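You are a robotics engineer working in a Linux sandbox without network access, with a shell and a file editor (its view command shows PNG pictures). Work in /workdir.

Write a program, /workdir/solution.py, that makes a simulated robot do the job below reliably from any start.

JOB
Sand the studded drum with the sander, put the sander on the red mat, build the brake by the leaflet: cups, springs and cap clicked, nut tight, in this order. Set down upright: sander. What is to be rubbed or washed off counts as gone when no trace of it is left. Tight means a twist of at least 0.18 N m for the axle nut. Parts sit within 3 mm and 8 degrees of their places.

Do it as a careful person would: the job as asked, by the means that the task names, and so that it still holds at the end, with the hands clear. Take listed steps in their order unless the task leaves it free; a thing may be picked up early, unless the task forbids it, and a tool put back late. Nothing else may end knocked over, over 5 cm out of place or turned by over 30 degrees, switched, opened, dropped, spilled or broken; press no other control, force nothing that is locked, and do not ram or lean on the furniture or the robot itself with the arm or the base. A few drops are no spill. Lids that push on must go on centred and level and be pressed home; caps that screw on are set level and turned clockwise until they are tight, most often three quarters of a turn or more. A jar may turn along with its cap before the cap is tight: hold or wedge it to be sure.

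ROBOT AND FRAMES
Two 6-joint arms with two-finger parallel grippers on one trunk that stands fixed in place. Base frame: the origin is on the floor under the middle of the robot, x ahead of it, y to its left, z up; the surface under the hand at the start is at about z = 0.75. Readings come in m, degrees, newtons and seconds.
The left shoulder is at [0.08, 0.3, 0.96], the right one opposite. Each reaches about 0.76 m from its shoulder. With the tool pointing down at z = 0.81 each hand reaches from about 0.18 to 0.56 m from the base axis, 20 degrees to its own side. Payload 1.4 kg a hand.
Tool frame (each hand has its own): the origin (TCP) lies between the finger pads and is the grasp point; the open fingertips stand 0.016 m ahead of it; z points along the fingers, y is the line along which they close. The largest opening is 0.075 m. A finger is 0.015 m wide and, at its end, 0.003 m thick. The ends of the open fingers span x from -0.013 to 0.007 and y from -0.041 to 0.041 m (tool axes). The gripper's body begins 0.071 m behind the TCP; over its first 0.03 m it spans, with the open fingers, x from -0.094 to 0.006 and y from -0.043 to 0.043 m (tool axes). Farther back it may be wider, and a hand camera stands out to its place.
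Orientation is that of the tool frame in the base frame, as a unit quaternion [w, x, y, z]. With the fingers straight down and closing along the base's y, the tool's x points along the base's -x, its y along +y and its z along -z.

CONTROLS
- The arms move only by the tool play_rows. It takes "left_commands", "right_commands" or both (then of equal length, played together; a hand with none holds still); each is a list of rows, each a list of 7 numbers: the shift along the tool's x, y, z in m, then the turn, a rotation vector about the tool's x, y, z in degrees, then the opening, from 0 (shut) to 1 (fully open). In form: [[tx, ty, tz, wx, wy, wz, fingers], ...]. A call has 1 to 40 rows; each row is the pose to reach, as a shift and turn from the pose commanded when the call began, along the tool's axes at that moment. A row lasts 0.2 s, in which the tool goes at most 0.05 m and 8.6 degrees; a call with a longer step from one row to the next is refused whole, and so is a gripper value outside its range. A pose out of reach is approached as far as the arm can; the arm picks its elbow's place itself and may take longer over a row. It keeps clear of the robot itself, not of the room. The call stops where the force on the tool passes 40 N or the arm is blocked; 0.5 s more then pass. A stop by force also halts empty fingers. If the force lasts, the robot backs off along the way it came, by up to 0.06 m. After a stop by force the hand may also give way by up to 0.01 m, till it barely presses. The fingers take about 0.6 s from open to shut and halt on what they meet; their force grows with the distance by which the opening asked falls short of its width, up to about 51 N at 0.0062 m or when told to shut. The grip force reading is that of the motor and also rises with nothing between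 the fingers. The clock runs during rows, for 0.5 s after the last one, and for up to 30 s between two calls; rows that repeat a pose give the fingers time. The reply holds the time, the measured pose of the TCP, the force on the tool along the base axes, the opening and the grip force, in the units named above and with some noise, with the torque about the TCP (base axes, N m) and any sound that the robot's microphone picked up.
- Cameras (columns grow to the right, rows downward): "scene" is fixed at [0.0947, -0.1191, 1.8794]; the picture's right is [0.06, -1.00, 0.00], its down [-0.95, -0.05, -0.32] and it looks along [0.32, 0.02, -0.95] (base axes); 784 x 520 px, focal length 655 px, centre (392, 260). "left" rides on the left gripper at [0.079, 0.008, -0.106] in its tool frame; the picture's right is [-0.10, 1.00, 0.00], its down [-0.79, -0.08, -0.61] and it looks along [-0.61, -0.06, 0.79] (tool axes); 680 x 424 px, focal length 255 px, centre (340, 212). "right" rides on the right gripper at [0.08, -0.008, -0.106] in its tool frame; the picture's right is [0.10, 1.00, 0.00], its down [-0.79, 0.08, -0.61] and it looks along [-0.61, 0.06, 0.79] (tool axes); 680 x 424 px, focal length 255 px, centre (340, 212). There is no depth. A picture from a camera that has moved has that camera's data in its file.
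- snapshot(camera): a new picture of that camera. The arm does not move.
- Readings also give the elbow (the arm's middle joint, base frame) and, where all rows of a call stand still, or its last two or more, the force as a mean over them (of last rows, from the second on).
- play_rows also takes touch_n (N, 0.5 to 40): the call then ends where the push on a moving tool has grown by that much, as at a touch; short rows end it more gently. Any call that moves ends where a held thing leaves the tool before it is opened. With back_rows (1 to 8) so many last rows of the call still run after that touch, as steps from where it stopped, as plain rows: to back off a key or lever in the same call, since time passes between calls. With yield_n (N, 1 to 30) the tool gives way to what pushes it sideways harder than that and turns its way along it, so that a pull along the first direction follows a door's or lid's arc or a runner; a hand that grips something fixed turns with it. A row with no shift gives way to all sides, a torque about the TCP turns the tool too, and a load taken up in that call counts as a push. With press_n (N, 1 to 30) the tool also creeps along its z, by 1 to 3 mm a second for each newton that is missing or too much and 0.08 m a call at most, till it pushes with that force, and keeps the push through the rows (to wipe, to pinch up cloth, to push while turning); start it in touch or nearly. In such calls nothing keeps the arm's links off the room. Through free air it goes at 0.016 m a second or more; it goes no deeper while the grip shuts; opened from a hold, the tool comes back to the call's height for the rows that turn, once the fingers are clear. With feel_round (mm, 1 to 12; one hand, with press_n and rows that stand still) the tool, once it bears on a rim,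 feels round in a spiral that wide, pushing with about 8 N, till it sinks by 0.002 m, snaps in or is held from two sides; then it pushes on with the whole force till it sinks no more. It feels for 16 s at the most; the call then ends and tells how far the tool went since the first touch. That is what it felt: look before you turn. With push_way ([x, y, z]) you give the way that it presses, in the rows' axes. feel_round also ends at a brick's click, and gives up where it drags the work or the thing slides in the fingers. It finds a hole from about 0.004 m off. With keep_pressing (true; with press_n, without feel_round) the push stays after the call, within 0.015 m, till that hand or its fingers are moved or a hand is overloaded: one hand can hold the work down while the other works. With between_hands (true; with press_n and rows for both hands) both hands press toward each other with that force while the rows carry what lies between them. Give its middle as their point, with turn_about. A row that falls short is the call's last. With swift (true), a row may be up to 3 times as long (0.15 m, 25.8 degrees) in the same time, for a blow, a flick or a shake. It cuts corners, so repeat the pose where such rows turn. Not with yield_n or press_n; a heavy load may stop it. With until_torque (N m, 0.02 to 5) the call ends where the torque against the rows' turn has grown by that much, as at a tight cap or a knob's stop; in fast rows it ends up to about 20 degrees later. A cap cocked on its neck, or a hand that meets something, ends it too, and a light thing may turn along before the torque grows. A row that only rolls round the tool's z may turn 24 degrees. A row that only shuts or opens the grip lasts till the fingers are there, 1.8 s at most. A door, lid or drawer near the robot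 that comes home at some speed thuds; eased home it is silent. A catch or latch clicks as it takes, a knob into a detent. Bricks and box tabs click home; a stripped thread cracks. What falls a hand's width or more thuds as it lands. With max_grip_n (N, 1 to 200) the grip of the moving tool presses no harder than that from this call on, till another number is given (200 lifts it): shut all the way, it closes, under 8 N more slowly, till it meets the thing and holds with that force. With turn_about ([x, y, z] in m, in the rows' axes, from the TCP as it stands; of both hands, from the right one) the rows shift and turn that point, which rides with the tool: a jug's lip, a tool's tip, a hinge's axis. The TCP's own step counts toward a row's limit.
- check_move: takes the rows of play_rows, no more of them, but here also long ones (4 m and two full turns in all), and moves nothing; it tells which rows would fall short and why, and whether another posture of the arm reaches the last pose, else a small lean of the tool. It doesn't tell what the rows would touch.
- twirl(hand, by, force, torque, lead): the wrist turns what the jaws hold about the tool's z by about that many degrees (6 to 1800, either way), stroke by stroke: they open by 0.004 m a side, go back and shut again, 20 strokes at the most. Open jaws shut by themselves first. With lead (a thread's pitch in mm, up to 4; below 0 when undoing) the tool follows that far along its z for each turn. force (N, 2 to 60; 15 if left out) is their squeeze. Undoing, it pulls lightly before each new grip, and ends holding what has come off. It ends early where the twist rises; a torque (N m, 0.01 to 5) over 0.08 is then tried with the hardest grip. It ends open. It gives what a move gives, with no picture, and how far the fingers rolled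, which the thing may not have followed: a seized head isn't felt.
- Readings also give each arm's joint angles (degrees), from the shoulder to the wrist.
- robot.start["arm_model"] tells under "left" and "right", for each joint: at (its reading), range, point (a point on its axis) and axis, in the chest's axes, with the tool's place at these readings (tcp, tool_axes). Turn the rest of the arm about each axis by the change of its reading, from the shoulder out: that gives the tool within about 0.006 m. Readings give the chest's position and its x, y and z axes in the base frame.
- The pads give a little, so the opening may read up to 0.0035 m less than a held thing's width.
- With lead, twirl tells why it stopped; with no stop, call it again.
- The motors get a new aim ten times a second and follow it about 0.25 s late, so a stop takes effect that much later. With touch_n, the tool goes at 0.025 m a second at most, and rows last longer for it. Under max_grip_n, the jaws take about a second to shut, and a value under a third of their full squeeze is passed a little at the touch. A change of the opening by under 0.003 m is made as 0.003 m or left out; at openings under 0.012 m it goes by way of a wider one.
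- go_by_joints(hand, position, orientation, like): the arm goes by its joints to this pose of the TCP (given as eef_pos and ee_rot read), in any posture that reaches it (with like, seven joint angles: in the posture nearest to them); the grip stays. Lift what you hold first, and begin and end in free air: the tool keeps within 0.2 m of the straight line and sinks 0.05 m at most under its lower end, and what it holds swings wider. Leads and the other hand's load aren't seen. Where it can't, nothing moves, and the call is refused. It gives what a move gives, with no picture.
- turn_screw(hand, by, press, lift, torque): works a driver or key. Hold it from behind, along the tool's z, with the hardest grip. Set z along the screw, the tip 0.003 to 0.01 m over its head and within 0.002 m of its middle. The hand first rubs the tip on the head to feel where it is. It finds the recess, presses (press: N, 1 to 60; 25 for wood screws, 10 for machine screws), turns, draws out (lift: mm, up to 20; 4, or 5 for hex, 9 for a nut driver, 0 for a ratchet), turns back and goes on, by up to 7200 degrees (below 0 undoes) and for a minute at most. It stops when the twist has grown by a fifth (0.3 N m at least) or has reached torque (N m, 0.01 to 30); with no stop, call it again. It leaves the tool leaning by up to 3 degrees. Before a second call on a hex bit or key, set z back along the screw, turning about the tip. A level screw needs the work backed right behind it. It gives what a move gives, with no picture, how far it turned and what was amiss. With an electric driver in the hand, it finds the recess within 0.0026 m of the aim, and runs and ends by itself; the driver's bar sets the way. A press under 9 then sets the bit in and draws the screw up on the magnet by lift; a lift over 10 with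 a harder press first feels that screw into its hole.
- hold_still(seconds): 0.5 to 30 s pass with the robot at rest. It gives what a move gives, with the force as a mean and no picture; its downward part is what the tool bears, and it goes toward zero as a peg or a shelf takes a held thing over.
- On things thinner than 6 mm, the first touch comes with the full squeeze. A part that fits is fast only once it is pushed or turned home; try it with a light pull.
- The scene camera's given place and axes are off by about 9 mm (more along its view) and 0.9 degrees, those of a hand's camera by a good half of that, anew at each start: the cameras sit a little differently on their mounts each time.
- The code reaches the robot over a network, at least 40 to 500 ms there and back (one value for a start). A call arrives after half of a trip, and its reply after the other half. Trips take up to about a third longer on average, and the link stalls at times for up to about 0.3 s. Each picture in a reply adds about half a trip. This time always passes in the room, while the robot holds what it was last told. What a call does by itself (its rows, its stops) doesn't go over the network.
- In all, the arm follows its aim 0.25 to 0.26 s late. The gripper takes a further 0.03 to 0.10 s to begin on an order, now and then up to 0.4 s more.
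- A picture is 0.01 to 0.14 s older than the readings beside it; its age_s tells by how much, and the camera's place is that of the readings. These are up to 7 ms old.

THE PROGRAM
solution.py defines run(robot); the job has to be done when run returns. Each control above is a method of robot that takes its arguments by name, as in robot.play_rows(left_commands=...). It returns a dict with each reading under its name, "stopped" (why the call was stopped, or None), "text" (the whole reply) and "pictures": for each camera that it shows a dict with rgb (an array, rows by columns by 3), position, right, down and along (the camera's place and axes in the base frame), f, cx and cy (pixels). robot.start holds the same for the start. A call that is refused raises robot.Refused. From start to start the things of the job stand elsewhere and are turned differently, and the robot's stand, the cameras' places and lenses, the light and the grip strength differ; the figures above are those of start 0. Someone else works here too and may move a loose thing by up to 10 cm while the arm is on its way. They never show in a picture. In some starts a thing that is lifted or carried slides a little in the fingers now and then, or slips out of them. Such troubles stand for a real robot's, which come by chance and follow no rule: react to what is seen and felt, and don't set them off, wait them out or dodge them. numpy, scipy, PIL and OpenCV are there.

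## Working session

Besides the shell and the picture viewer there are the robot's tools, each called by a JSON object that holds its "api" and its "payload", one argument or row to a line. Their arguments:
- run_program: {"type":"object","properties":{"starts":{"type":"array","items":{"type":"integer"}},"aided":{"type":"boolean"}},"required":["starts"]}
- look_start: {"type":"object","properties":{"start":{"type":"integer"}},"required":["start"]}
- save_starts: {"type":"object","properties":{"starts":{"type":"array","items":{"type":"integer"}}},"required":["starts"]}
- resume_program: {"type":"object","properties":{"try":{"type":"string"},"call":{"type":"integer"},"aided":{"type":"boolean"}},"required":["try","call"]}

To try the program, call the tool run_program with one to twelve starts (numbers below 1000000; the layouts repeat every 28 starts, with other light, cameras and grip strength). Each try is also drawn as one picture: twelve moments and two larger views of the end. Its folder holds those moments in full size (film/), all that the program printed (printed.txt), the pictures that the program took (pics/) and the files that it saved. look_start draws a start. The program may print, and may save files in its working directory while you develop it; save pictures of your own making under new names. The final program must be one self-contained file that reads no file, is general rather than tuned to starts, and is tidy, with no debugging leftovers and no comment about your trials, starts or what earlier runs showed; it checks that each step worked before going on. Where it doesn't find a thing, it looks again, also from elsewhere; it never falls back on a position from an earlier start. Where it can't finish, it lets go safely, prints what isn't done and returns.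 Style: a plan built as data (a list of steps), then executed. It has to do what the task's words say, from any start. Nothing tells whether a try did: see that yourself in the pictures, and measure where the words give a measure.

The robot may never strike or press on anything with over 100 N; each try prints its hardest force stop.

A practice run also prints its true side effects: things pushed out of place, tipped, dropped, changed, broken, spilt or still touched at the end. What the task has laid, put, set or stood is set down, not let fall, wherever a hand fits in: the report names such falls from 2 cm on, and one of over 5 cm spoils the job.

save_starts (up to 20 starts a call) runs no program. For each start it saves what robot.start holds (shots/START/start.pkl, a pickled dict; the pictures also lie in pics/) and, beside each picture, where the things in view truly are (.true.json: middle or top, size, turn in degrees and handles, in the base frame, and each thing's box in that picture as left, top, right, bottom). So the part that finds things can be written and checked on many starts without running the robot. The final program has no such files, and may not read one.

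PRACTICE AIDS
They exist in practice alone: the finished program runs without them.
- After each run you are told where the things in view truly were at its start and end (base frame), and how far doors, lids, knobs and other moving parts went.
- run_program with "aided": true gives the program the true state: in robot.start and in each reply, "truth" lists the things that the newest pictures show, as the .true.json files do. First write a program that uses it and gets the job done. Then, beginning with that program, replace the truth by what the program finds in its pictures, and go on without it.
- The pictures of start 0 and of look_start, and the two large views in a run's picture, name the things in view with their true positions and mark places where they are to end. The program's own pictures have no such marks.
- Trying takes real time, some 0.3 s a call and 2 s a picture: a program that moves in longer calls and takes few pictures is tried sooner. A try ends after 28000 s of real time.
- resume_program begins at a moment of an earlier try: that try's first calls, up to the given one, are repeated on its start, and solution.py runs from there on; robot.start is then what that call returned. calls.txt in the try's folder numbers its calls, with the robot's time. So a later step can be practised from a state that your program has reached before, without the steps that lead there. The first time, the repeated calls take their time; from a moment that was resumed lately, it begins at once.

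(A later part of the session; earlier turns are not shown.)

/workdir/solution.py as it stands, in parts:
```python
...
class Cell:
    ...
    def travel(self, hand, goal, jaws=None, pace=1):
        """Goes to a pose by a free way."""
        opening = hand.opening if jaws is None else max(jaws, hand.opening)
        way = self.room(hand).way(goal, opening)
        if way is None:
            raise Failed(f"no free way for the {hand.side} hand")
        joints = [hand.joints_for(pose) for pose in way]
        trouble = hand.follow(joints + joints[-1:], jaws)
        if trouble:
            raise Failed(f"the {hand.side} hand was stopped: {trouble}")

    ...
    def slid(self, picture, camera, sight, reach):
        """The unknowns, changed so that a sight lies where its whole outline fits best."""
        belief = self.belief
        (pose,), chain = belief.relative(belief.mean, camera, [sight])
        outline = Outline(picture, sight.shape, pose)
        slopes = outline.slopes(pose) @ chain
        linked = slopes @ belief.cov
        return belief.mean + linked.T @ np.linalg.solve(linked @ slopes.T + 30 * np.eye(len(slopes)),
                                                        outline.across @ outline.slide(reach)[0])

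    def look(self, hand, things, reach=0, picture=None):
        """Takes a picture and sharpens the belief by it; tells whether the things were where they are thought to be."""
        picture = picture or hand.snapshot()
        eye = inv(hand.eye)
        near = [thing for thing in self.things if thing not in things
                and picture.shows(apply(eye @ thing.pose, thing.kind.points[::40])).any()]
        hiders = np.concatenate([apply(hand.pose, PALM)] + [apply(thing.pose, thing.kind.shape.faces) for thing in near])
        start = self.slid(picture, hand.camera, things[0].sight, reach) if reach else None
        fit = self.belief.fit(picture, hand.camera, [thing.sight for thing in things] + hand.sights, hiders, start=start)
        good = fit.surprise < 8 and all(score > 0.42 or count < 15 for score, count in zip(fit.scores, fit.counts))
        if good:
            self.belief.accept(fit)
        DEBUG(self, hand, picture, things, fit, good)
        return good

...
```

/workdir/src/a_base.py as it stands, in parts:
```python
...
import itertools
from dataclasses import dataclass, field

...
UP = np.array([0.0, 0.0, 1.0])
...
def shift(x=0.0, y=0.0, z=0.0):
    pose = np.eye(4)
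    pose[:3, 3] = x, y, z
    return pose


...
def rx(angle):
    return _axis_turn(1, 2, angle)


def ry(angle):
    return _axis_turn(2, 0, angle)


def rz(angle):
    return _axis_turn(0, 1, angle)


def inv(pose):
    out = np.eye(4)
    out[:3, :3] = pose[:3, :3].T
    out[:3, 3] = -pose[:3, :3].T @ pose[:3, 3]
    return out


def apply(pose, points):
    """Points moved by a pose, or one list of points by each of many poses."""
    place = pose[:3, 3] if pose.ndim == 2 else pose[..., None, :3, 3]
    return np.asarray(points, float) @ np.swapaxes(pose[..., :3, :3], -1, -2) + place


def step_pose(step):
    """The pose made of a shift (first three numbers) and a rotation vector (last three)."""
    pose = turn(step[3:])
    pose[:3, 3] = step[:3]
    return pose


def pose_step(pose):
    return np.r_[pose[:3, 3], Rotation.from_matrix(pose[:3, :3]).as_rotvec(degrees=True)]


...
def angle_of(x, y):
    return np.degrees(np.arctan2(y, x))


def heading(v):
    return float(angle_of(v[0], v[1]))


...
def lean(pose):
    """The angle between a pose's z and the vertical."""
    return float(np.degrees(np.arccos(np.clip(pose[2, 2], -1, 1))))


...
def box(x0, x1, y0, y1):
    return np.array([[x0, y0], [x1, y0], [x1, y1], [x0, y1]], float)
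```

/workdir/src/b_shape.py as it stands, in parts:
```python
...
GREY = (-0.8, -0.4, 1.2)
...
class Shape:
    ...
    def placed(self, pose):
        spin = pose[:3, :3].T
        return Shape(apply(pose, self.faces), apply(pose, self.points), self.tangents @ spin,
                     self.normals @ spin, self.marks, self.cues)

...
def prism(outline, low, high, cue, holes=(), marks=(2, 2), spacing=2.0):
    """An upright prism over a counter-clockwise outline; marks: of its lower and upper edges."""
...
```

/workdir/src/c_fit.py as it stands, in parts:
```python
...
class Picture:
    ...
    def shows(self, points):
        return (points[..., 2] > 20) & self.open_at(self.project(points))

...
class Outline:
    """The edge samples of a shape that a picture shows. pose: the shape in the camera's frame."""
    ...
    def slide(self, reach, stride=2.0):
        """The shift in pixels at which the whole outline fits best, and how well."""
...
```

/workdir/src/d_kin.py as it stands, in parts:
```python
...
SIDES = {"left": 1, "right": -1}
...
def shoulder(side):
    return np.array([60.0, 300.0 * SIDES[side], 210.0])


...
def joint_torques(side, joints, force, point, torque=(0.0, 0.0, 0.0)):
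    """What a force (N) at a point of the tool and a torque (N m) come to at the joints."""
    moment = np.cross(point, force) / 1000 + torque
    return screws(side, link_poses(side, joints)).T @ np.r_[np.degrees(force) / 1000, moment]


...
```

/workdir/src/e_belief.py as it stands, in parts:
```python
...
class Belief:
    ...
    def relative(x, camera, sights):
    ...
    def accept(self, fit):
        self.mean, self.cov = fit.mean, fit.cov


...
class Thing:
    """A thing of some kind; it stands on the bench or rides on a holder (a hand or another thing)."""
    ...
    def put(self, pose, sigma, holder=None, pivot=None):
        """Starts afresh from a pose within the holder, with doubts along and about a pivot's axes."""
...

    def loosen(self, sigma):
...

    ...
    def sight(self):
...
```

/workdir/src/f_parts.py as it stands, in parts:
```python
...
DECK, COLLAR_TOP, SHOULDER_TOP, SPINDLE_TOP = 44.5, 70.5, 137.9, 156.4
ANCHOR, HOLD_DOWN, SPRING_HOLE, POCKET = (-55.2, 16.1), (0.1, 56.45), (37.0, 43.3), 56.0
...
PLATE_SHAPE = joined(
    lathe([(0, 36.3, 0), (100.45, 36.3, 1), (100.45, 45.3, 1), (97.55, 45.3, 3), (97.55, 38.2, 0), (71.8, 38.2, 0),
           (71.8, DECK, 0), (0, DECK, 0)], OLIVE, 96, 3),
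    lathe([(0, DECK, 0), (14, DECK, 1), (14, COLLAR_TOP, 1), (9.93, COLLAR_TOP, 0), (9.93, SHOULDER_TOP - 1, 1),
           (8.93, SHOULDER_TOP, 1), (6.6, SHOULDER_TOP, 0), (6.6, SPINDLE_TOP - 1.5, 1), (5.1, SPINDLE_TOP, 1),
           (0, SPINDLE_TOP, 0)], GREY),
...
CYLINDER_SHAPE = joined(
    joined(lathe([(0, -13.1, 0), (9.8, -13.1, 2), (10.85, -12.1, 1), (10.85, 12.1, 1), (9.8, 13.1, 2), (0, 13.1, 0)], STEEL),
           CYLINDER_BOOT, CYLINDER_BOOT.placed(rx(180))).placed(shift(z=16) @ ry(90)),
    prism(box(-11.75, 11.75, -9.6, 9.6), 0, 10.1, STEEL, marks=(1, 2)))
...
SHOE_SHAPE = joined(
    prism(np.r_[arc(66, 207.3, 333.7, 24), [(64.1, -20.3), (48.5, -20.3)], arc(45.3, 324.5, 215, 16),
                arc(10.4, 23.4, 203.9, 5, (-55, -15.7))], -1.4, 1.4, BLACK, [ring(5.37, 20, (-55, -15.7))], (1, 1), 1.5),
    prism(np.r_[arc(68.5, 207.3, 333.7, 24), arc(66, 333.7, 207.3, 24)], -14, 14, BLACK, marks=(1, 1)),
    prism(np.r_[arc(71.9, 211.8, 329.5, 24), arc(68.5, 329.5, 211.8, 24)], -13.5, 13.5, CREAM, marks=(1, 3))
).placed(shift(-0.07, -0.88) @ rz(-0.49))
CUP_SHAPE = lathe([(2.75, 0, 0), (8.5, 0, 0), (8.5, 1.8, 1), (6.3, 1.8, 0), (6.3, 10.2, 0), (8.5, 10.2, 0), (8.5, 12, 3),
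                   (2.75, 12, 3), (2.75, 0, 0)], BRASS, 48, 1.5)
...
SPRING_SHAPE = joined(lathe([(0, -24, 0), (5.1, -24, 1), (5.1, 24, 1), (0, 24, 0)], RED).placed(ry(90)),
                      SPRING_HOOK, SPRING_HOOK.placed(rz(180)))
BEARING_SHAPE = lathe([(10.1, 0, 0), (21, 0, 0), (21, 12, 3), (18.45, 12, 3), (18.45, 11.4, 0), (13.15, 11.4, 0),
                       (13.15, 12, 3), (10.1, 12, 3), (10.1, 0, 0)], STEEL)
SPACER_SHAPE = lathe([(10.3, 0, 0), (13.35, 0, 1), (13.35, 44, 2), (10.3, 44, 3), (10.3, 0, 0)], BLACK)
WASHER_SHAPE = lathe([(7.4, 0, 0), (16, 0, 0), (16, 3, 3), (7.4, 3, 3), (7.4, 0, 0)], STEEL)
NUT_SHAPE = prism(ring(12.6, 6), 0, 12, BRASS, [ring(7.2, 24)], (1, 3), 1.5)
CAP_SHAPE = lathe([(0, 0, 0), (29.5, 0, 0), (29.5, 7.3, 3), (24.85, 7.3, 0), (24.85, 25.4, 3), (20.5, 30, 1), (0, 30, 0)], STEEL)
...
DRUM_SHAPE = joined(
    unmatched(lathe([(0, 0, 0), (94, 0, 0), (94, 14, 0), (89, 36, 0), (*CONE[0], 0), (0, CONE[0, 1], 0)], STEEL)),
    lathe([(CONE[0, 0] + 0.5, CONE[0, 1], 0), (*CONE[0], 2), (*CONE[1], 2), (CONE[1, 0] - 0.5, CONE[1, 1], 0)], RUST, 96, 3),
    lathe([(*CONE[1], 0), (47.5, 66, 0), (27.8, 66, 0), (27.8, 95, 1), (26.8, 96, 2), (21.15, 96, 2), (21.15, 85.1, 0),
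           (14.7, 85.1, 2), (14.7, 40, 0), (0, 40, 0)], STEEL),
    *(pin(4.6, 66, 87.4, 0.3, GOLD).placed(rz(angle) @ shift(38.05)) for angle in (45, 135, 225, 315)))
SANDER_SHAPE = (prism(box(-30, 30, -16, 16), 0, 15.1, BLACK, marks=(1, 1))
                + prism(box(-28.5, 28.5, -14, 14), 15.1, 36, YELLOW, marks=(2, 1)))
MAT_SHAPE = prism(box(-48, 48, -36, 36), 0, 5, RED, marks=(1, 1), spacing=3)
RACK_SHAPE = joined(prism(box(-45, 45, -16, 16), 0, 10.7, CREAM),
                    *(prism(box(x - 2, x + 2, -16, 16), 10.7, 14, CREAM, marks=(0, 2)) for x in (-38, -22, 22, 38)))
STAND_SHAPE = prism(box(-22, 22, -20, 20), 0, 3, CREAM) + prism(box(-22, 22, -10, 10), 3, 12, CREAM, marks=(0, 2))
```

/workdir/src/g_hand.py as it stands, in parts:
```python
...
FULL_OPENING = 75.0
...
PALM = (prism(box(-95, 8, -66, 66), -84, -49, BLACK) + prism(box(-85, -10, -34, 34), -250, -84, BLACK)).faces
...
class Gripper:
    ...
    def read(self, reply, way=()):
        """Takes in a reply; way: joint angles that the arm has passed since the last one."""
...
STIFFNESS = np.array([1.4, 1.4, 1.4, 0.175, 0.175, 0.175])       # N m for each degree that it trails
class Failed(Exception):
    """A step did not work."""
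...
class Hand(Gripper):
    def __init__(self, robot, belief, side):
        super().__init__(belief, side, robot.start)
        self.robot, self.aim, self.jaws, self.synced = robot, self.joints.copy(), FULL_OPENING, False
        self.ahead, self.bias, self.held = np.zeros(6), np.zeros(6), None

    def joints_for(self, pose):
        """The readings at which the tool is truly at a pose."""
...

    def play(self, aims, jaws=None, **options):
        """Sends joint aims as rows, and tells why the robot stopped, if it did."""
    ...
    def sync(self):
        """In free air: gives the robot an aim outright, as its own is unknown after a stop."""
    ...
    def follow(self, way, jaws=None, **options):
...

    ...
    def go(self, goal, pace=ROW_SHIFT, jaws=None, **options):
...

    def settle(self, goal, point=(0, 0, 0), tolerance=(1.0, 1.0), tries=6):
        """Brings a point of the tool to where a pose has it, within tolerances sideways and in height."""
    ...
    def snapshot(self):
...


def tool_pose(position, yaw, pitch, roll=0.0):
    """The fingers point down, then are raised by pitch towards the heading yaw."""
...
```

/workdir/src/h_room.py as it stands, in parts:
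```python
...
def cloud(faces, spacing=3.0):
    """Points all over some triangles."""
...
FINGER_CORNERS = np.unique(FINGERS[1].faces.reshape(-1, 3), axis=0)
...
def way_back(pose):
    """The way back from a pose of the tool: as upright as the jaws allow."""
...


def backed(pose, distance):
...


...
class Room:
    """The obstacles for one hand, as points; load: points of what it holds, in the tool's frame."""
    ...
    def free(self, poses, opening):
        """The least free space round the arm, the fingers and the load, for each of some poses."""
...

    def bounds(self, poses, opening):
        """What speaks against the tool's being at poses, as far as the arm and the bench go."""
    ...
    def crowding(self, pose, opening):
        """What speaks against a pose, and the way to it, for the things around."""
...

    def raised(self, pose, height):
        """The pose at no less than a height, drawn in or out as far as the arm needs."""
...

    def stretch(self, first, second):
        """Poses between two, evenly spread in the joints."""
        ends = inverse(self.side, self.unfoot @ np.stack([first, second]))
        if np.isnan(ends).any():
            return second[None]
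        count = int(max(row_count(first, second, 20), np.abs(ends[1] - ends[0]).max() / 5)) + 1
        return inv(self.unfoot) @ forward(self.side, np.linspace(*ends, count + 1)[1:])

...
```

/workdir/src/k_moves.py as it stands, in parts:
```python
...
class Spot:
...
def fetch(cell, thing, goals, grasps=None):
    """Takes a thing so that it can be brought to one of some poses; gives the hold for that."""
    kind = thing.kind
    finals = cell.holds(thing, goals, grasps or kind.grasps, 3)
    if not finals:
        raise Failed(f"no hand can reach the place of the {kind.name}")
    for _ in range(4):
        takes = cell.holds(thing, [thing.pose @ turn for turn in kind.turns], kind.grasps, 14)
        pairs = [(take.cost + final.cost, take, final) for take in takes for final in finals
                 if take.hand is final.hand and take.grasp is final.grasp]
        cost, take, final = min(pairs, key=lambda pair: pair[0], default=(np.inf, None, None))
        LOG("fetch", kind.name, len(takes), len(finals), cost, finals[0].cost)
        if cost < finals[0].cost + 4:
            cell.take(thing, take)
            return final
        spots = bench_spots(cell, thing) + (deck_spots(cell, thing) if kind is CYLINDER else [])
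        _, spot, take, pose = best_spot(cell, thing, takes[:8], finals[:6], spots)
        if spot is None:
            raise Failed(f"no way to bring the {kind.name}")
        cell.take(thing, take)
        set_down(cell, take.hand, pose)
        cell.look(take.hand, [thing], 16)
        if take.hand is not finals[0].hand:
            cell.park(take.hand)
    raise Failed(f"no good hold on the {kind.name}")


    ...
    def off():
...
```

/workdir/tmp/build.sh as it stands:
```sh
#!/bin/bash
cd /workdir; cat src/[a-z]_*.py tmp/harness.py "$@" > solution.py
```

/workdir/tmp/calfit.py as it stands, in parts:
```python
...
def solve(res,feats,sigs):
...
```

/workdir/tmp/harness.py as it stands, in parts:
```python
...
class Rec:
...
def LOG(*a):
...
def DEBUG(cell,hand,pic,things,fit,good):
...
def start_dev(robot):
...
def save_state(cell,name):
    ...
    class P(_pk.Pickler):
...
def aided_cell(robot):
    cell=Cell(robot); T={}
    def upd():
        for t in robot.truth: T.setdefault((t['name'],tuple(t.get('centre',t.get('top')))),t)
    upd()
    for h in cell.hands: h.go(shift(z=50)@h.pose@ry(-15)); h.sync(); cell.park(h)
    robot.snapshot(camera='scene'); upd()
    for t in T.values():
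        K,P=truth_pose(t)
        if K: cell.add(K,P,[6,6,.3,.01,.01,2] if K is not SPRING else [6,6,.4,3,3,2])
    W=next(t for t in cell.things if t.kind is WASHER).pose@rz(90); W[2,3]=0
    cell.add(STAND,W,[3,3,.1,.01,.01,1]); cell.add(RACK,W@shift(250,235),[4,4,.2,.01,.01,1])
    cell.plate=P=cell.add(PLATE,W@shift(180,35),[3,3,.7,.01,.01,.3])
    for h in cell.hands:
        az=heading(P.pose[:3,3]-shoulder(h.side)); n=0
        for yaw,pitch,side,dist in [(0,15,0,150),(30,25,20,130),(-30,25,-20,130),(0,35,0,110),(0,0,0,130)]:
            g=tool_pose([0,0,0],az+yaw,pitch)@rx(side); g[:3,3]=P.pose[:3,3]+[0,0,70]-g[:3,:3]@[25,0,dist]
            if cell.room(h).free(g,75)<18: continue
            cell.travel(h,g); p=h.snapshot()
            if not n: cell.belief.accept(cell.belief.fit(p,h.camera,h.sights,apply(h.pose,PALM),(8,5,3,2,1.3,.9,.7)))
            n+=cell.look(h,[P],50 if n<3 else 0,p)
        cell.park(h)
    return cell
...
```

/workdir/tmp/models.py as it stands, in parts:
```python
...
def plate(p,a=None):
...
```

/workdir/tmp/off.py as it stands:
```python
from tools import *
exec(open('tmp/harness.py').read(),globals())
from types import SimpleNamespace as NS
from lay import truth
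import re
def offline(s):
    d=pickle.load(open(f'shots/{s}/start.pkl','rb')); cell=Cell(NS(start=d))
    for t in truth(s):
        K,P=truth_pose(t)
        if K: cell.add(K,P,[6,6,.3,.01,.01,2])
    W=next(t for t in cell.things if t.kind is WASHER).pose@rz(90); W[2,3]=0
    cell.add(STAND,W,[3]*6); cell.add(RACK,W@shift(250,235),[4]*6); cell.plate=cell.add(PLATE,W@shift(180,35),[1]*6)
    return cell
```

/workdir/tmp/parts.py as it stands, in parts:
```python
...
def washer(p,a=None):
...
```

```bash
cd /workdir && cat > src/i_kinds.py <<'EOF'
# ---------------------------------------------------------------------------------------------
# Kinds of things, and the ways to take hold of them.
# ---------------------------------------------------------------------------------------------


@dataclass(eq=False)
class Grasp:
    pose: np.ndarray    # of the tool, in the thing's frame
    width: float
    cost: float = 0.0
    last: float = 0.0   # the further cost of fitting the thing with this grasp
    above: float = 0.0  # how far above its seat the thing has to be let go


@functools.cache
def pinch(floor, pitch, depth=11.0):
    """The tool at a pitch, gripping the z axis `depth` ahead of the TCP, with the fingertips down to floor."""
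    pose = ry(180 - pitch) @ shift(z=-depth)
    return shift(z=floor - apply(pose, FINGER_CORNERS)[:, 2].min()) @ pose


PITCHES = (0, 10, 20, 28, 35, 42, 48, 54, 61, 66)


def upright_grasps(width, floor, depth=11.0, **costs):
    return [Grasp(pinch(floor, pitch, depth), width, **costs) for pitch in PITCHES]


def spins(count):
    return rz(np.arange(count) * 360 / count)


@dataclass(eq=False)
class Kind:
    name: str
    shape: Shape
    turns: np.ndarray   # under which it looks the same
    grasps: list = ()
    spare: float = 12.0  # how much wider than itself the jaws come down on it
    weight: float = 0.0

    @functools.cached_property
    def points(self):
        return cloud(self.shape.faces, 1.6 if np.ptp(self.shape.faces) < 150 else 2.2)

    @functools.cached_property
    def middle(self):
        return (self.points.min(0) + self.points.max(0)) / 2


def shoe_grasps(face):
    """Across the rim and lining; face: -1 for the shoe that lies turned over."""
    return [Grasp(rz(face * angle) @ shift(y=-69.8 * face) @ rz(way) @ pinch(3.6, pitch), 6.0, abs(angle) / 80)
            for angle in (-26, -13, 13, 26) for way in (0, 180) for pitch in PITCHES[:-2]]


def spring_grasps():
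    """The coil has six flats; a grip on two of them cannot roll."""
    rolls = {30: 0.0, 90: 0.0, 50: 1.0, 72: 1.0, 108: 1.0, 0: 1.5}
    return [Grasp(shift(x) @ rx(roll) @ pinch(floor, pitch, 13), 9.6, abs(x) / 60 + (3 + floor) / 3 + rolls[abs(roll)],
                  0.0 if abs(roll) == 30 else np.inf)
            for roll in {sign * roll for roll in rolls for sign in (1, -1)}
            for x in (0, -12, -20) for floor in (-3, -1.5) for pitch in PITCHES[1:]]


PLATE = Kind("plate", PLATE_SHAPE, spins(1))
RACK = Kind("rack", RACK_SHAPE, spins(2))
STAND = Kind("stand", STAND_SHAPE, spins(2))
MAT = Kind("red mat", MAT_SHAPE, spins(2))
SANDER = Kind("sander", SANDER_SHAPE, spins(2), upright_grasps(28, 17, 6))
CYLINDER = Kind("wheel cylinder", CYLINDER_SHAPE, spins(2),
                [Grasp(shift(x, 0, 16) @ rx(tilt) @ pinch(-8 if abs(tilt) < 20 else -4, pitch, 9), 21.7,
                       abs(tilt) / 60 + abs(x) / 6, 0.0 if abs(tilt) < 30 and not x else np.inf)
                 for x in (0, -12) for tilt in (0, -12, 12, -22, 22, -35, 35) for pitch in PITCHES])
RIGHT_SHOE = Kind("right shoe", SHOE_SHAPE, spins(1), shoe_grasps(1))
LEFT_SHOE = Kind("left shoe", SHOE_SHAPE.placed(rx(180)), spins(1), shoe_grasps(-1))
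CUP = Kind("cup", CUP_SHAPE, spins(24),
           [grasp for floor in (2.5, 5) for grasp in upright_grasps(17, floor, cost=floor / 10)]
           + upright_grasps(17, 8, 13, cost=1.0, last=2.0, above=5.5))
SPRING = Kind("spring", SPRING_SHAPE, spins(2), spring_grasps(), 7.0)
BEARING = Kind("bearing", BEARING_SHAPE, spins(24), upright_grasps(42, 2.5) + upright_grasps(42, 7, cost=0.5))
SPACER = Kind("spacer", SPACER_SHAPE, spins(24), upright_grasps(26.7, 20, 6))
DRUM = Kind("drum", DRUM_SHAPE, spins(4), upright_grasps(55.6, 71, 5))
WASHER = Kind("washer", WASHER_SHAPE, spins(24), upright_grasps(32, 0.3), 8.0)
NUT = Kind("nut", NUT_SHAPE, spins(6), upright_grasps(21.8, 2.5))
CAP = Kind("cap", CAP_SHAPE, spins(24), upright_grasps(49.7, 10, 8))


EOF
cat > src/j_cell.py <<'EOF'
# ---------------------------------------------------------------------------------------------
# The cell: both hands and all known things; looking and travelling.
# ---------------------------------------------------------------------------------------------

LEAFLET = cloud(prism(box(150, 260, -230, 230), 0, 270, GREY).faces, 8)
LOOSE_IN_HAND = np.array([0.5, 0.1, 0.5, 1.0, 2.5, 0.7])


class Cell:
    def __init__(self, robot):
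        self.robot, self.belief = robot, Belief()
        self.hands = [Hand(robot, self.belief, side) for side in SIDES]
        self.things, self.plate = [], None

    def add(self, kind, pose, sigma):
        self.things.append(Thing(self.belief, kind, pose, sigma))
        return self.things[-1]

    def other(self, hand):
        return self.hands[1 - self.hands.index(hand)]

    def room(self, hand, without=()):
        points = [apply(thing.pose, thing.kind.points) for thing in self.things
                  if thing not in without and not isinstance(thing.holder, Hand)]
        points.append(apply(self.plate.pose, LEAFLET) if self.plate else np.zeros((1, 3)))
        held = hand.held
        load = apply(inv(hand.pose) @ held.pose, held.kind.points[::len(held.kind.points) // 250 + 1]) if held else np.zeros((0, 3))
        return Room(hand, np.concatenate(points), load)

    def travel(self, hand, goal, jaws=None):
        """Goes to a pose by a free way."""
        if not self.other(hand).parked:
            self.park(self.other(hand))
        self.move(hand, goal, jaws)

    def move(self, hand, goal, jaws=None):
        opening = hand.opening if jaws is None else max(jaws, hand.opening)
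        way = self.room(hand).way(hand.pose, goal, opening)
        if way is None:
            raise Failed(f"no free way for the {hand.side} hand")
        joints = [hand.joints_for(pose) for pose in way]
        hand.parked = False
        trouble = hand.follow(joints + joints[-1:], jaws)
        if trouble:
            raise Failed(f"the {hand.side} hand was stopped: {trouble}")

    def park(self, hand):
        s = SIDES[hand.side]
        self.move(hand, tool_pose([260, s * 580, 220], s * 55, 28))
        hand.parked = True

    def slid(self, picture, camera, sight, reach):
        """The unknowns, changed so that a sight lies where its whole outline fits best."""
        belief = self.belief
        (pose,), chain = belief.relative(belief.mean, camera, [sight])
        outline = Outline(picture, sight.shape, pose)
        slopes = outline.slopes(pose) @ chain
        linked = slopes @ belief.cov
        return belief.mean + linked.T @ np.linalg.solve(linked @ slopes.T + 30 * np.eye(len(slopes)),
                                                        outline.across @ outline.slide(reach)[0])

    def look(self, hand, things, reach=0, picture=None):
        """Takes a picture and sharpens the belief by it; tells whether the things were where they are thought to be."""
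        picture = picture or hand.snapshot()
        if hand.held in things:
            hand.held.loosen(LOOSE_IN_HAND)
        eye = inv(hand.eye)
        near = [thing for thing in self.things if thing not in things
                and picture.shows(apply(eye @ thing.pose, thing.kind.points[::40])).any()]
        hiders = np.concatenate([apply(hand.pose, PALM)] + [apply(thing.pose, thing.kind.shape.faces) for thing in near])
        start = self.slid(picture, hand.camera, things[0].sight, reach) if reach else None
        fit = self.belief.fit(picture, hand.camera, [thing.sight for thing in things] + hand.sights, hiders, start=start)
        good = fit.surprise < 8 and all(score > 0.42 or count < 15 for score, count in zip(fit.scores, fit.counts))
        if good:
            self.belief.accept(fit)
        DEBUG(self, hand, picture, things, fit, good)
        return good


EOF
cat > src/k_route.py <<'EOF'
# ---------------------------------------------------------------------------------------------
# Routes: which hand takes a thing by which grasp, and where it is set down for a new grasp.
# ---------------------------------------------------------------------------------------------

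REGRASP_COST = 1.5
FREE_BENCH = box(-215, 100, -420, 340)   # in the plate's frame
WASHER_TOP, COIL_FLAT = 3.0, 4.8


@dataclass
class Leg:
    """One carry: the thing counts as lying at `source` for the grasp, and is put at `target`."""
    hand: Hand
    grasp: Grasp
    source: np.ndarray
    target: np.ndarray
    final: bool


class Holds:
    """The cost of holding a thing at each of some places by each hand and grasp; rough until it is checked."""

    def __init__(self, rooms, pairs, places, spare, costs=0.0, final=False):
        self.rooms, self.pairs, self.places = rooms, pairs, places
        self.openings = np.minimum([grasp.width + spare for _, grasp in pairs], FULL_OPENING)
        self.tools = places[:, :, None] @ np.array([grasp.pose for _, grasp in pairs])
        self.tools[..., 2, 3] += [grasp.above * final for _, grasp in pairs]
        self.costs = np.zeros(self.tools.shape[:3]) + costs
        for hand, room in rooms.items():
            own = np.array([pair[0] is hand for pair in pairs])
            self.costs[..., own] += room.bounds(self.tools[:, :, own], self.openings[own])
        self.checked = np.zeros(self.costs.shape, bool)
        self.best = self.costs.min(1)

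    def turn(self, place, pair):
        return self.costs[place, :, pair].argmin()

    def pose(self, place, pair):
        return self.places[place, self.turn(place, pair)]

    def check(self, place, pair):
        """Makes a cost exact; tells whether it was so already."""
        key = place, self.turn(place, pair), pair
        if self.checked[key]:
            return True
        self.costs[key] += self.rooms[self.pairs[pair][0]].crowding(self.tools[key], self.openings[pair]) - 0.15
        self.checked[key], self.best[place, pair] = True, self.costs[place, :, pair].min()
        return False


def bench_spots(cell, thing, level):
    """Open places on the bench, each with its cost; level: the thing's pose as it lies there."""
    others = np.concatenate([apply(other.pose, other.kind.points[::4])[:, :2] for other in cell.things if other is not thing])
    size = np.linalg.norm(thing.kind.points - thing.kind.middle, axis=1).max()
    low, high = FREE_BENCH[0] + size / 3, FREE_BENCH[2] - size / 3
    grid = apply(cell.plate.pose, np.mgrid[low[0]:high[0]:15, low[1]:high[1]:15, 0:1].reshape(3, -1).T)[:, :2]
    space = cKDTree(others).query(grid)[0] - size
    reach = np.min([np.abs(np.linalg.norm(grid - shoulder(side)[:2], axis=1) - 380) for side in SIDES], 0)
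    costs = np.clip(1 - space / 45, 0, None)
    level = shift(*-apply(level, thing.kind.middle)[:2]) @ level
    spots, taken = [], []
    for k in np.argsort(costs + reach / 400):
        if space[k] > 8 and len(taken) < 10 and all(np.linalg.norm(grid[k] - place) > 70 for place in taken):
            taken.append(grid[k])
            yaws = np.arange(0, 360 / (2 if thing.kind in (CYLINDER, SANDER) else 1), 30) if len(thing.kind.turns) < 4 else [0]
            spots += [(shift(*grid[k]) @ rz(yaw) @ level, costs[k]) for yaw in yaws]
    return spots


def spots_for(cell, thing):
    """Where a thing can be set down for a new grasp."""
    kind = thing.kind
    lying = shift(z=5.2) @ rx(72) if kind is SPRING else shift(z=-kind.shape.faces[..., 2].min())
    spots = bench_spots(cell, thing, lying)
    if kind is CYLINDER:
        spots += [(cell.plate.pose @ shift(x, y, DECK) @ rz(yaw), 0.5)
                  for x in (-30, 30) for y in (-42, 42) for yaw in range(0, 180, 15)]
    if kind is SPRING:
        top = shift(*apply(cell.washer.pose, [0, 0, WASHER_TOP + COIL_FLAT]))
        spots += [(top @ rz(yaw) @ rx(roll), 0.3) for roll, end in ((0, 180), (60, 360)) for yaw in range(0, end, 15)]
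    return spots


def route(cell, thing, goals, grasps=None):
    """The first leg of the best way to bring a thing to one of some poses, fitting it by one of some grasps."""
    kind, holder = thing.kind, thing.holder
    rooms = {hand: cell.room(hand, [thing]) for hand in cell.hands}
    pairs = [(hand, grasp) for hand in cell.hands for grasp in kind.grasps]
    if holder in cell.hands:
        pairs.append((holder, replace(holder.grasp, pose=inv(thing.pose) @ holder.pose)))
    own_costs = np.array([grasp.cost for _, grasp in pairs])
    last_costs = np.array([grasp.last for _, grasp in pairs])
    ends = Holds(rooms, pairs, np.array([goals]), 3, last_costs, True)
    first = Holds(rooms, pairs, (thing.pose @ kind.turns)[None], kind.spare, own_costs)
    if holder in cell.hands:
        first.costs[:], first.checked[:] = np.inf, True
        first.costs[0, 0, -1] = 0
        first.best = first.costs.min(1)
    spots, spot_costs = zip(*spots_for(cell, thing))
    stops = Holds(rooms, pairs, np.array(spots)[:, None] @ kind.turns, kind.spare)
    retake = np.where(np.arange(len(pairs)) < 2 * len(kind.grasps), own_costs, np.inf)
    for count in itertools.count():
        to_go, tables = ends.best[0], []
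        for _ in range(3):
            takes = stops.best + (retake + to_go)
            puts = stops.best + (takes.min(1) + spot_costs + REGRASP_COST)[:, None]
            tables.append((to_go, takes, puts))
            to_go = np.minimum(to_go, puts.min(0))
        pair = (first.best[0] + to_go).argmin()
        total = first.best[0, pair] + to_go[pair]
        if total == np.inf:
            raise Failed(f"no way to bring the {kind.name}")
        steps = [(first, 0, pair)]
        for direct, takes, puts in tables[::-1]:
            if puts[:, pair].min() < direct[pair]:
                spot = puts[:, pair].argmin()
                steps += [(stops, spot, pair), (stops, spot, takes[spot].argmin())]
                pair = steps[-1][2]
        steps.append((ends, 0, pair))
        if all([holds.check(place, pair) for holds, place, pair in steps]):
            holds, place, pair = steps[1]
            LOG("route", kind.name, total, count, *[f"{pairs[p][0].side[0]}{p % len(kind.grasps)}@{h.pose(s, p)[:3, 3].round().astype(int)}:{h.best[s, p]:.1f}" for h, s, p in steps])
            return Leg(*pairs[pair], first.pose(0, pair), holds.pose(place, pair), holds is ends)


EOF
sed -i 's/from dataclasses import dataclass, field/from dataclasses import dataclass, replace/' src/a_base.py
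sed -i 's/self.ahead, self.bias, self.held = np.zeros(6), np.zeros(6), None/self.ahead, self.bias = np.zeros(6), np.zeros(6)\n        self.held, self.grasp, self.parked = None, None, False/' src/g_hand.py
mv src/k_moves.py tmp/old_k_moves.py
python - <<'EOF'
s=open('/workdir/tmp/off.py').read()
s=s.replace("    return cell","    cell.washer=next(t for t in cell.things if t.kind is WASHER)\n    return cell\nLOG=lambda *a: print(*[f'{x:.1f}' if isinstance(x,float) else x for x in a],flush=True)\n")
s=s.replace("from tools import *","from tools import *\nimport tools")
s+="tools.LOG=LOG\n"
open('/workdir/tmp/off.py','w').write(s)
EOF
cat > tmp/feas.py <<'EOF'
from off import *
Z=DECK+14.7
R24=spins(24)
SEQ=[(CYLINDER,[shift(POCKET,0,DECK)@rz(a) for a in (90,-90)]),(RIGHT_SHOE,[shift(z=Z)]),(LEFT_SHOE,[shift(z=Z)]),
 *[(CUP,shift(HOLD_DOWN[0],s*HOLD_DOWN[1],Z+1.8)@R24) for s in (-1,1)],
 *[(SPRING,[shift(s*37,0,Z+7.8)@rz(a) for a in (90,-90)]) for s in (1,-1)],
 (BEARING,shift(z=COLLAR_TOP)@R24),(SPACER,shift(z=COLLAR_TOP+12)@R24),(DRUM,shift(z=41.5)@R24),(BEARING,shift(z=131)@R24),(WASHER,shift(z=140)@R24),(NUT,shift(z=150)@R24),(CAP,shift(z=140)@R24)]
quiet=len(sys.argv)>2
for s in eval(sys.argv[1]):
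    cell=offline(s); P=cell.plate; o=[]; t0=time.time()
    for K,goals in SEQ:
        th=next((t for t in cell.things if t.kind is K and t.holder is None),None)
        if th is None: continue
        msg=[]
        if quiet: tools.LOG=lambda *a: msg.extend(a)
        t=time.time()
        try: leg=route(cell,th,P.pose@np.array(goals)); r=f'{msg[2]:.0f}'+"'"*((len(msg)-6)//2) if quiet else ''
        except Failed as e: r='FAIL'
        if not quiet: print('    ',r,round(time.time()-t,1))
        o.append(K.name[:3]+':'+r); th.put(goals[0],[1]*6,P)
    print(s,*o,round(time.time()-t0),flush=True)
EOF
export OMP_NUM_THREADS=1; time python tmp/feas.py "[24]"
```

```text
route wheel cylinder 4.6 55 l6@[366 378   0]:0.9 l6@[515  28  44]:0.0 l28@[515  28  44]:0.4 l28@[601  70  44]:1.1
      0.5
route right shoe 0.2 1 l19@[428 314  14]:0.2 l19@[545  70  59]:0.1
      0.1
route left shoe 0.4 1 l34@[476 377  14]:0.5 l34@[545  70  59]:-0.1
      0.1
route cup 4.4 167 l25@[533 488   0]:0.9 l25@[545  14  61]:3.5
      0.5
route cup 2.4 113 l13@[375 440   0]:0.4 l13@[545 126  61]:2.1
      0.5
route spring 8.8 83 l369@[651 220   5]:4.0 l369@[365  35  20]:0.6 l581@[365  35  20]:1.3 l581@[582  70  67]:0.8
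      1.4
     FAIL 7.3
route bearing -0.2 4 r5@[345 108   0]:-0.1 r5@[545  70  70]:-0.0
      0.1
route spacer 0.3 23 l4@[425  61   0]:0.4 l4@[545  70  82]:-0.1
      0.2
route drum -0.1 1 l8@[ 550 -166    0]:-0.1 l8@[545  70  42]:-0.1
      0.1
     FAIL 0.4
     FAIL 0.4
route nut -0.1 1 r6@[384 -25   0]:-0.1 r6@[545  70 150]:-0.0
      0.1
route cap -0.2 1 l4@[639 470   0]:-0.1 l4@[545  70 140]:-0.1
      0.1
24 whe: rig: lef: cup: cup: spr: spr:FAIL bea: spa: dru: bea:FAIL was:FAIL nut: cap: 12
real	0m12.612s
user	0m12.133s
sys	0m0.393s
```

```bash
cd /workdir && cat > tmp/a.py <<'EOF'
from off import *
Z=DECK+14.7
cell=offline(24); P=cell.plate
for K,g in [(CYLINDER,shift(POCKET,0,DECK)@rz(90)),(RIGHT_SHOE,shift(z=Z)),(LEFT_SHOE,shift(z=Z)),*[(CUP,shift(HOLD_DOWN[0],s*HOLD_DOWN[1],Z+1.8)) for s in (-1,1)],(SPRING,shift(37,0,Z+7.8)@rz(90))]:
    th=next((t for t in cell.things if t.kind is K and t.holder is None),None); th.put(g,[1]*6,P)
th=next((t for t in cell.things if t.kind is SPRING and t.holder is None),None); kind=SPRING
rooms = {hand: cell.room(hand, [th]) for hand in cell.hands}
pairs = [(hand, grasp) for hand in cell.hands for grasp in kind.grasps]
ends=Holds(rooms,pairs,np.array([[P.pose@shift(-37,0,Z+7.8)@rz(a) for a in (90,-90)]]),3,np.array([g.last for _,g in pairs]),True)
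first = Holds(rooms, pairs, (th.pose @ kind.turns)[None], kind.spare)
for H in (ends,first):
    print(np.isfinite(H.best).sum())
    for p in np.flatnonzero(np.isfinite(H.best[0])): H.check(0,p); H.check(0,p)
    print(np.isfinite(H.best).sum(),H.best.min())
print(th.pose,[ (t.kind.name,t.pose[:3,3].round()) for t in cell.things])
EOF
python tmp/a.py
```

```text
112Traceback (most recent call last):
  File "/workdir/tmp/a.py", line 13, in <module>
    for p in np.flatnonzero(np.isfinite(H.best[0])): H.check(0,p); H.check(0,p)
                                                                   ~~~~~~~^^^^^
  File "/workdir/src/k_route.py", line 46, in check
    self.costs[key] += self.rooms[self.pairs[pair][0]].crowding(self.tools[key], self.openings[pair]) - 0.15
                       ~~~~~~~~~~~~~~~~~~~~~~~~~~~~~~~~~~~~~~~~^^^^^^^^^^^^^^^^^^^^^^^^^^^^^^^^^^^^^^
  File "/workdir/src/h_room.py", line 106, in crowding
    arm = self.arm_gap(pose, self.joints(pose))
  File "/workdir/src/h_room.py", line 85, in arm_gap
    return np.minimum(self.gap(np.moveaxis(centres, 0, -2), ARM_RADIUS),
                      ~~~~~~~~^^^^^^^^^^^^^^^^^^^^^^^^^^^^^^^^^^^^^^^^^
  File "/workdir/src/h_room.py", line 68, in gap
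    distances = self.tree.query(points, eps=0.05, distance_upper_bound=bound)[0]
                ~~~~~~~~~~~~~~~^^^^^^^^^^^^^^^^^^^^^^^^^^^^^^^^^^^^^^^^^^^^^^
  File "scipy/spatial/_ckdtree.pyx", line 794, in scipy.spatial._ckdtree.cKDTree.query
ValueError: 'x' must be finite, check for nan or inf values
```

```bash
cd /workdir && sed -i 's/self.checked = np.zeros(self.costs.shape, bool)/self.checked = self.costs == np.inf/' src/k_route.py && python tmp/a.py
```

```text
112
27 0.2724402265932855
58
58 0.14189876045188662
[[  0.96   0.09  -0.28 623.89]
 [ -0.29   0.3   -0.91 372.37]
 [  0.     0.95   0.31   5.3 ]
 [  0.     0.     0.     1.  ]] [('sander', array([ 343., -138.,    0.])), ('drum', array([ 550., -166.,    0.])), ('red mat', array([ 360., -270.,    0.])), ('wheel cylinder', array([601.,  70.,  44.])), ('left shoe', array([545.,  70.,  59.])), ('bearing', array([345., 108.,   0.])), ('right shoe', array([545.,  70.,  59.])), ('bearing', array([406., 184.,   0.])), ('spacer', array([425.,  61.,   0.])), ('washer', array([365.,  35.,  12.])), ('cup', array([545.,  14.,  61.])), ('cup', array([545., 126.,  61.])), ('spring', array([582.,  70.,  67.])), ('spring', array([624., 372.,   5.])), ('nut', array([384., -25.,   0.])), ('cap', array([639., 470.,   0.])), ('stand', array([365.,  35.,   0.])), ('rack', array([615., 270.,   0.])), ('plate', array([545.,  70.,   0.]))]
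```

```bash
cd /workdir && python - <<'EOF'
s=open('src/k_route.py').read()
s=s.replace('''        spots += [(top @ rz(yaw) @ rx(roll), 0.3) for roll, end in ((0, 180), (60, 360)) for yaw in range(0, end, 15)]''','''        top = top @ rz(heading(cell.plate.pose[:3, 0]))
        spots += [(top @ rz(yaw) @ shift(x, y) @ rx(roll), 0.3) for roll, end in ((0, 180), (60, 360))
                  for yaw in range(0, end, 30) for x in (-8, 8) for y in (-5, 5)]''')
open('src/k_route.py','w').write(s)
EOF
cat > src/l_moves.py <<'EOF'
# ---------------------------------------------------------------------------------------------
# Taking, setting down, fitting and pressing.
# ---------------------------------------------------------------------------------------------

GRIP_POINT = np.array([0.0, 0.0, 11.0])
RESTING = np.array([2.0, 2.0, 0.3, 0.1, 0.1, 3.0])


def take(cell, thing, leg):
    hand, grasp = leg.hand, leg.grasp
    thing.base = thing.base @ inv(thing.pose) @ leg.source
    jaws = min(grasp.width + thing.kind.spare, FULL_OPENING)

    def at(back):
        return backed(thing.pose @ grasp.pose, back)

    cell.travel(hand, cell.room(hand).clear_of(at(0), 50), min(jaws + 20, FULL_OPENING))
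    if not cell.look(hand, [thing], 24):
        raise Failed(f"the {thing.kind.name} is not where it was")
    hand.go(at(24), 12, jaws)
    cell.look(hand, [thing])
    hand.settle(at(22), GRIP_POINT, (2.0, 4), 3)
    hand.go(at(0), 6)
    hand.settle(at(0), GRIP_POINT, (1.8, 1.2))
    off = pose_step(inv(hand.pose) @ at(0))
    hand.play([hand.aim], 0)
    LOG("took", thing.kind.name, hand.side, "off", off, "opening", hand.opening, hand.force)
    if not -5 < hand.opening - grasp.width < 3:
        raise Failed(f"the {thing.kind.name} is not in the hand")
    hand.held, hand.grasp = thing, grasp
    pivot = shift(*GRIP_POINT) @ ry(angle_of(*(way_back(hand.pose) @ hand.pose[:3, :3])[[2, 0]]))
    thing.put(step_pose(off * [1, 0, 1, 0, 1, 0]) @ inv(grasp.pose), [1.0, 0.4, 1.0, 1.0, 1.5, 1.0], hand, pivot)
    hand.weight, hand.bears = thing.kind.weight, apply(thing.base, thing.kind.middle)
    hand.go(cell.room(hand).raised(hand.pose, hand.pose[2, 3] + 35), 12)
    cell.look(hand, [thing])


def let_go(hand, spare):
    hand.weight, hand.push = 0.0, np.zeros(3)
    hand.follow([hand.joints])
    hand.play([hand.aim], hand.opening + spare)
    hand.held = hand.grasp = None


def tool_for(hand, pose):
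    """The pose of the tool at which what it holds is at a pose."""
    return pose @ inv(hand.held.pose) @ hand.pose


def set_down(cell, hand, pose):
    thing = hand.held
    cell.travel(hand, tool_for(hand, shift(z=25) @ pose))
    cell.look(hand, [thing])
    hand.go(tool_for(hand, shift(z=5) @ pose), 8)
    hand.settle(tool_for(hand, shift(z=4) @ pose), GRIP_POINT, (2, 2), 3)
    hand.push = -1.5 * UP
    hand.go(tool_for(hand, shift(z=-1) @ pose), 3)
    miss = (thing.pose - pose)[:3, 3]
    LOG("down", miss, hand.force)
    let_go(hand, thing.kind.spare)
    thing.put(shift(*miss[:2]) @ pose, RESTING)
    hand.go(cell.room(hand).clear_of(hand.pose, 35), 12)
    cell.look(hand, [thing], 16)


def fetch(cell, thing, goals):
    """Takes a thing so that it can be brought to one of some poses; gives that last leg."""
    for _ in range(10):
        leg = route(cell, thing, goals)
        if leg.hand.held is not thing:
            take(cell, thing, leg)
        elif leg.final:
            return leg
        else:
            set_down(cell, leg.hand, leg.target)
    raise Failed(f"no good hold on the {thing.kind.name}")


def insert(cell, hand, goal, entry, depth=0.0, point=None, marks=(), tries=12):
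    """Lowers the held thing into a pose on the plate; it first meets its mate `entry` above that."""
    thing, plate = hand.held, cell.plate
    point = thing.kind.middle if point is None else point

    def at(height, aside=(0, 0)):
        return tool_for(hand, plate.pose @ shift(*aside, height) @ goal)

    def off():
        return apply(inv(plate.pose) @ thing.pose, point) - apply(goal, point)

    cell.travel(hand, at(entry + 20))
    cell.look(hand, [plate, thing, *marks])
    hand.go(at(entry + 5), 8)
    cell.look(hand, [plate, thing, *marks])
    for attempt in range(tries):
        hand.push = np.zeros(3)
        hand.settle(at(entry + 2), apply(inv(hand.pose) @ thing.pose, point), (0.7, 2), 5)
        before = off()
        hand.push = -2.0 * UP
        hand.follow([hand.joints_for(at(entry + h)) for h in (0, -2, -2)])
        LOG("tap", before, off(), pose_step(inv(plate.pose @ goal) @ thing.pose)[3:], hand.force)
        if off()[2] < max(entry - 3.5, depth + 1.2):
            break
    else:
        raise Failed(f"the {thing.kind.name} does not go in")
    hand.go(at(depth - 1), 5)
    LOG("in", off(), hand.force)
    cell.look(hand, [plate, thing, *marks])
    LOG("in", off(), pose_step(inv(plate.pose @ goal) @ thing.pose)[3:])


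def bear_down(hand, forces=(10, 16, 22, 28)):
    """Pushes down ever harder; tells whether something clicked."""
    joints = hand.joints.copy()
    for force in forces:
        hand.push = -force * UP
        trouble = hand.follow([joints, joints])
        LOG("bear", force, trouble, hand.force, hand.joints - joints)
        if hand.reply.get("heard") or trouble:
            break
    clicked = bool(hand.reply.get("heard"))
    hand.push = np.zeros(3)
    hand.follow([hand.joints] * 2)
    return clicked


def press(cell, thing, point):
    """Presses a point of a thing down with the shut fingertips."""
    options = []
    poses = (shift(*apply(thing.pose, point)) @ spins(24)[:, None] @ np.array([pinch(0, pitch, 15) for pitch in PITCHES])).reshape(-1, 4, 4)
    for hand in cell.hands:
        room = cell.room(hand, [thing])
        for pose, bound in zip(poses, room.bounds(poses, 0.0)):
            if bound < np.inf:
                give = joint_torques(hand.side, room.joints(pose), UP, pose[:3, 3]) / STIFFNESS
                options.append((bound + 5 * np.abs(give).max() + hand.parked / 2, hand, room, pose))
    options.sort(key=lambda option: option[0])
    cost, hand, _, goal = min(((bound + room.crowding(pose, 0.0), hand, room, pose) for bound, hand, room, pose in options[:40]),
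                              key=lambda option: option[0])
    LOG("press", cost, hand.side, lean(goal))
    cell.travel(hand, shift(z=20) @ goal, 0)
    cell.look(hand, [cell.plate, thing])
    hand.go(shift(z=4) @ goal, 8)
    hand.settle(shift(z=3) @ goal, (0, 0, 15), (1, 2))
    hand.bears, hand.push = np.array([0, 0, 16.0]), -2 * UP
    hand.go(goal, 3)
    clicked = bear_down(hand)
    hand.go(cell.room(hand).clear_of(hand.pose, 35), 12)
    hand.sync()
    return clicked


EOF
python - <<'EOF'
s=open('/workdir/src/h_room.py').read()
s=s.replace('''    def stretch(self''','''    def clear_of(self, pose, distance):
        """The pose drawn back from a grasp by a distance, or by as much of it as the arm can."""
        poses = np.array([backed(pose, share * distance) for share in (1, 0.85, 0.7, 0.5, 0.3, 0)])
        return poses[np.isnan(self.joints(poses)).any(1).argmin()]

    def stretch(self''')
open('/workdir/src/h_room.py','w').write(s)
s=open('/workdir/tmp/harness.py').read()
s=s.replace("cell.room(h).free(g,75)<18","cell.room(h).free(g[None],75)[0]<18").replace("    cell.plate=P=","    cell.washer=first(cell,WASHER); cell.plate=P=")
open('/workdir/tmp/harness.py','w').write(s)
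EOF
cat > tmp/run8.py <<'EOF'
Z=DECK+14.7; R24=spins(24)
def fit_part(cell,K,goals,entry,pt=None,click=None,above=None):
    P=cell.plate; th=min((t for t in cell.things if t.kind is K and t.holder is not P),key=lambda t:t.pose[0,3])
    leg=fetch(cell,th,P.pose@np.array(goals)); h=leg.hand; goal=inv(P.pose)@leg.target; above=leg.grasp.above
    LOG('grasp',pose_step(leg.grasp.pose)); save_state(cell,K.name+' held')
    insert(cell,h,goal,entry,above,pt); done=click is None
    if not done and not above: done=bear_down(h)
    pose=inv(P.pose)@th.pose; let_go(h,5); th.put(shift(*(pose-goal)[:2,3],0 if done else 1)@goal,[.7,.7,1,1,1,1],P)
    h.go(cell.room(h).clear_of(h.pose,40),12); h.sync(); cell.look(h,[P,th]); LOG('end',pose_step(inv(P.pose@goal)@th.pose))
    if not done: press(cell,th,click)
    save_state(cell,K.name)
def run(robot):
    robot=start_dev(robot); cell=aided_cell(robot); save_state(cell,'cal')
    try:
        fit_part(cell,CYLINDER,[shift(POCKET,0,DECK)@rz(a) for a in (90,-90)],4)
        fit_part(cell,RIGHT_SHOE,[shift(z=Z)],11,(0,-56.4,0)); fit_part(cell,LEFT_SHOE,[shift(z=Z)],11,(0,56.4,0))
        for s in (-1,1): fit_part(cell,CUP,shift(HOLD_DOWN[0],s*HOLD_DOWN[1],Z+1.8)@R24,8.3,click=(0,0,12))
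        for s in (1,-1): fit_part(cell,SPRING,[shift(s*37,0,Z+7.8)@rz(a) for a in (90,-90)],7,(0,0,-13),click=(0,0,4.8))
    except Exception: LOG(_tb.format_exc())
EOF
tmp/build.sh tmp/run8.py; python tmp/feas.py "range(28)" q
```

```text
0 whe:4' rig:0 lef:0 cup:4' cup:3 spr:5' spr:FAIL bea:0 spa:-0 dru:0 bea:FAIL was:FAIL nut:-0 cap:-0 6
1 whe:4' rig:0 lef:0 cup:5 cup:3 spr:6' spr:FAIL bea:0 spa:-0 dru:-0 bea:FAIL was:FAIL nut:-0 cap:-0 6
2 whe:FAIL rig:0 lef:-0 cup:4 cup:3 spr:6' spr:7' bea:2 spa:-0 dru:-0 bea:FAIL was:FAIL cap:-0 8
3 whe:6' rig:0 lef:0 cup:3 cup:3 spr:7' spr:FAIL bea:1 spa:1 dru:-0 bea:FAIL was:FAIL nut:0 cap:-0 12
4 whe:5' rig:1 lef:0 cup:4 cup:5 spr:6' spr:FAIL bea:0 spa:-0 dru:0 bea:FAIL was:FAIL nut:0 cap:FAIL 14
5 whe:4' rig:1 lef:0 cup:4' spr:9' spr:FAIL bea:0 spa:-0 dru:-0 bea:FAIL was:FAIL nut:-0 cap:-0 14
6 whe:2 rig:0 lef:0 cup:3 cup:2 spr:6' spr:FAIL bea:1 spa:-0 dru:-0 bea:FAIL was:FAIL nut:0 cap:-0 7
7 whe:5' rig:1 lef:0 cup:5 cup:3 spr:10' spr:FAIL bea:3 spa:-0 dru:-0 bea:FAIL was:FAIL nut:0 cap:-0 8
8 whe:FAIL rig:0 lef:0 cup:3' cup:2 spr:4' spr:10'' bea:0 spa:-0 dru:-0 bea:FAIL was:FAIL nut:-0 cap:-0 11
9 whe:FAIL rig:0 lef:0 cup:4' cup:2 spr:5' bea:0 spa:-0 dru:-0 bea:FAIL was:FAIL nut:-0 cap:-0 4
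10 whe:FAIL rig:2' lef:0 cup:4 cup:3 spr:5' spr:10'' bea:1 spa:-0 dru:-0 was:1 nut:-0 cap:FAIL 11
11 whe:1 rig:0 lef:0 cup:4' cup:2 spr:4' spr:FAIL bea:0 spa:-0 dru:-0 bea:FAIL was:FAIL nut:-0 cap:-0 6
12 whe:10' rig:0 lef:0 cup:4' cup:3 spr:8' bea:0 spa:-0 dru:0 bea:FAIL was:FAIL nut:-0 cap:-0 5
13 whe:2 rig:1 lef:0 cup:3 cup:3 spr:5' spr:FAIL bea:1 spa:-0 dru:-0 bea:FAIL was:FAIL nut:0 cap:-0 7
14 whe:5' rig:2' lef:0 cup:4 cup:2 spr:10' spr:FAIL bea:0 spa:-0 dru:-0 bea:FAIL was:FAIL nut:-0 cap:-0 7
15 whe:2 rig:1 lef:0 cup:3 cup:2 spr:8' spr:FAIL bea:-0 spa:-0 dru:-0 bea:FAIL was:FAIL cap:-0 11
16 whe:FAIL rig:0 lef:0 cup:5' cup:2 spr:5' spr:FAIL bea:-0 spa:-0 dru:0 bea:FAIL was:FAIL nut:1 cap:-0 12
17 whe:4' rig:0 lef:0 cup:4' cup:4 spr:5' spr:FAIL bea:0 spa:-0 dru:0 bea:FAIL was:FAIL nut:0 cap:-0 15
18 whe:3' rig:0 lef:0 cup:3 cup:3 spr:5' spr:FAIL bea:0 spa:-0 dru:0 bea:FAIL was:FAIL nut:0 cap:-0 7
19 whe:4' rig:1 lef:0 cup:4 cup:3 spr:10' spr:FAIL bea:-0 spa:1 dru:0 bea:FAIL was:FAIL nut:0 cap:2 17
20 whe:1 rig:2 lef:0 cup:3' cup:3 spr:4' spr:10' bea:0 spa:-0 dru:-0 bea:FAIL was:FAIL nut:-0 cap:-0 8
21 whe:FAIL rig:0 lef:0 cup:5 cup:2 spr:10' spr:FAIL bea:-0 spa:-0 dru:0 bea:FAIL was:FAIL nut:0 cap:-0 6
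22 whe:FAIL rig:1 lef:FAIL cup:FAIL cup:FAIL spr:8' spr:11'' bea:1 spa:-0 dru:-0 bea:FAIL was:FAIL nut:-0 cap:-0 10
23 whe:3 rig:0 lef:-0 cup:3 cup:4 spr:5' spr:FAIL bea:-0 spa:-0 dru:-0 bea:FAIL was:FAIL nut:-0 cap:-0 13
24 whe:5' rig:0 lef:0 cup:4 cup:2 spr:8' spr:FAIL bea:-0 spa:0 dru:-0 bea:FAIL was:FAIL nut:-0 cap:-0 18
25 whe:6' rig:1 lef:0 cup:4 cup:2 spr:5' spr:FAIL bea:0 spa:FAIL dru:0 bea:FAIL was:FAIL nut:-0 cap:-0 5
26 whe:FAIL rig:0 lef:0 cup:4' cup:4 spr:9' spr:FAIL bea:-0 spa:0 dru:-0 bea:FAIL was:FAIL nut:-0 cap:-0 18
27 whe:5' rig:0 lef:0 cup:4 cup:5 spr:5' spr:FAIL bea:0 spa:1 dru:0 bea:FAIL was:FAIL nut:0 cap:-0 4
```

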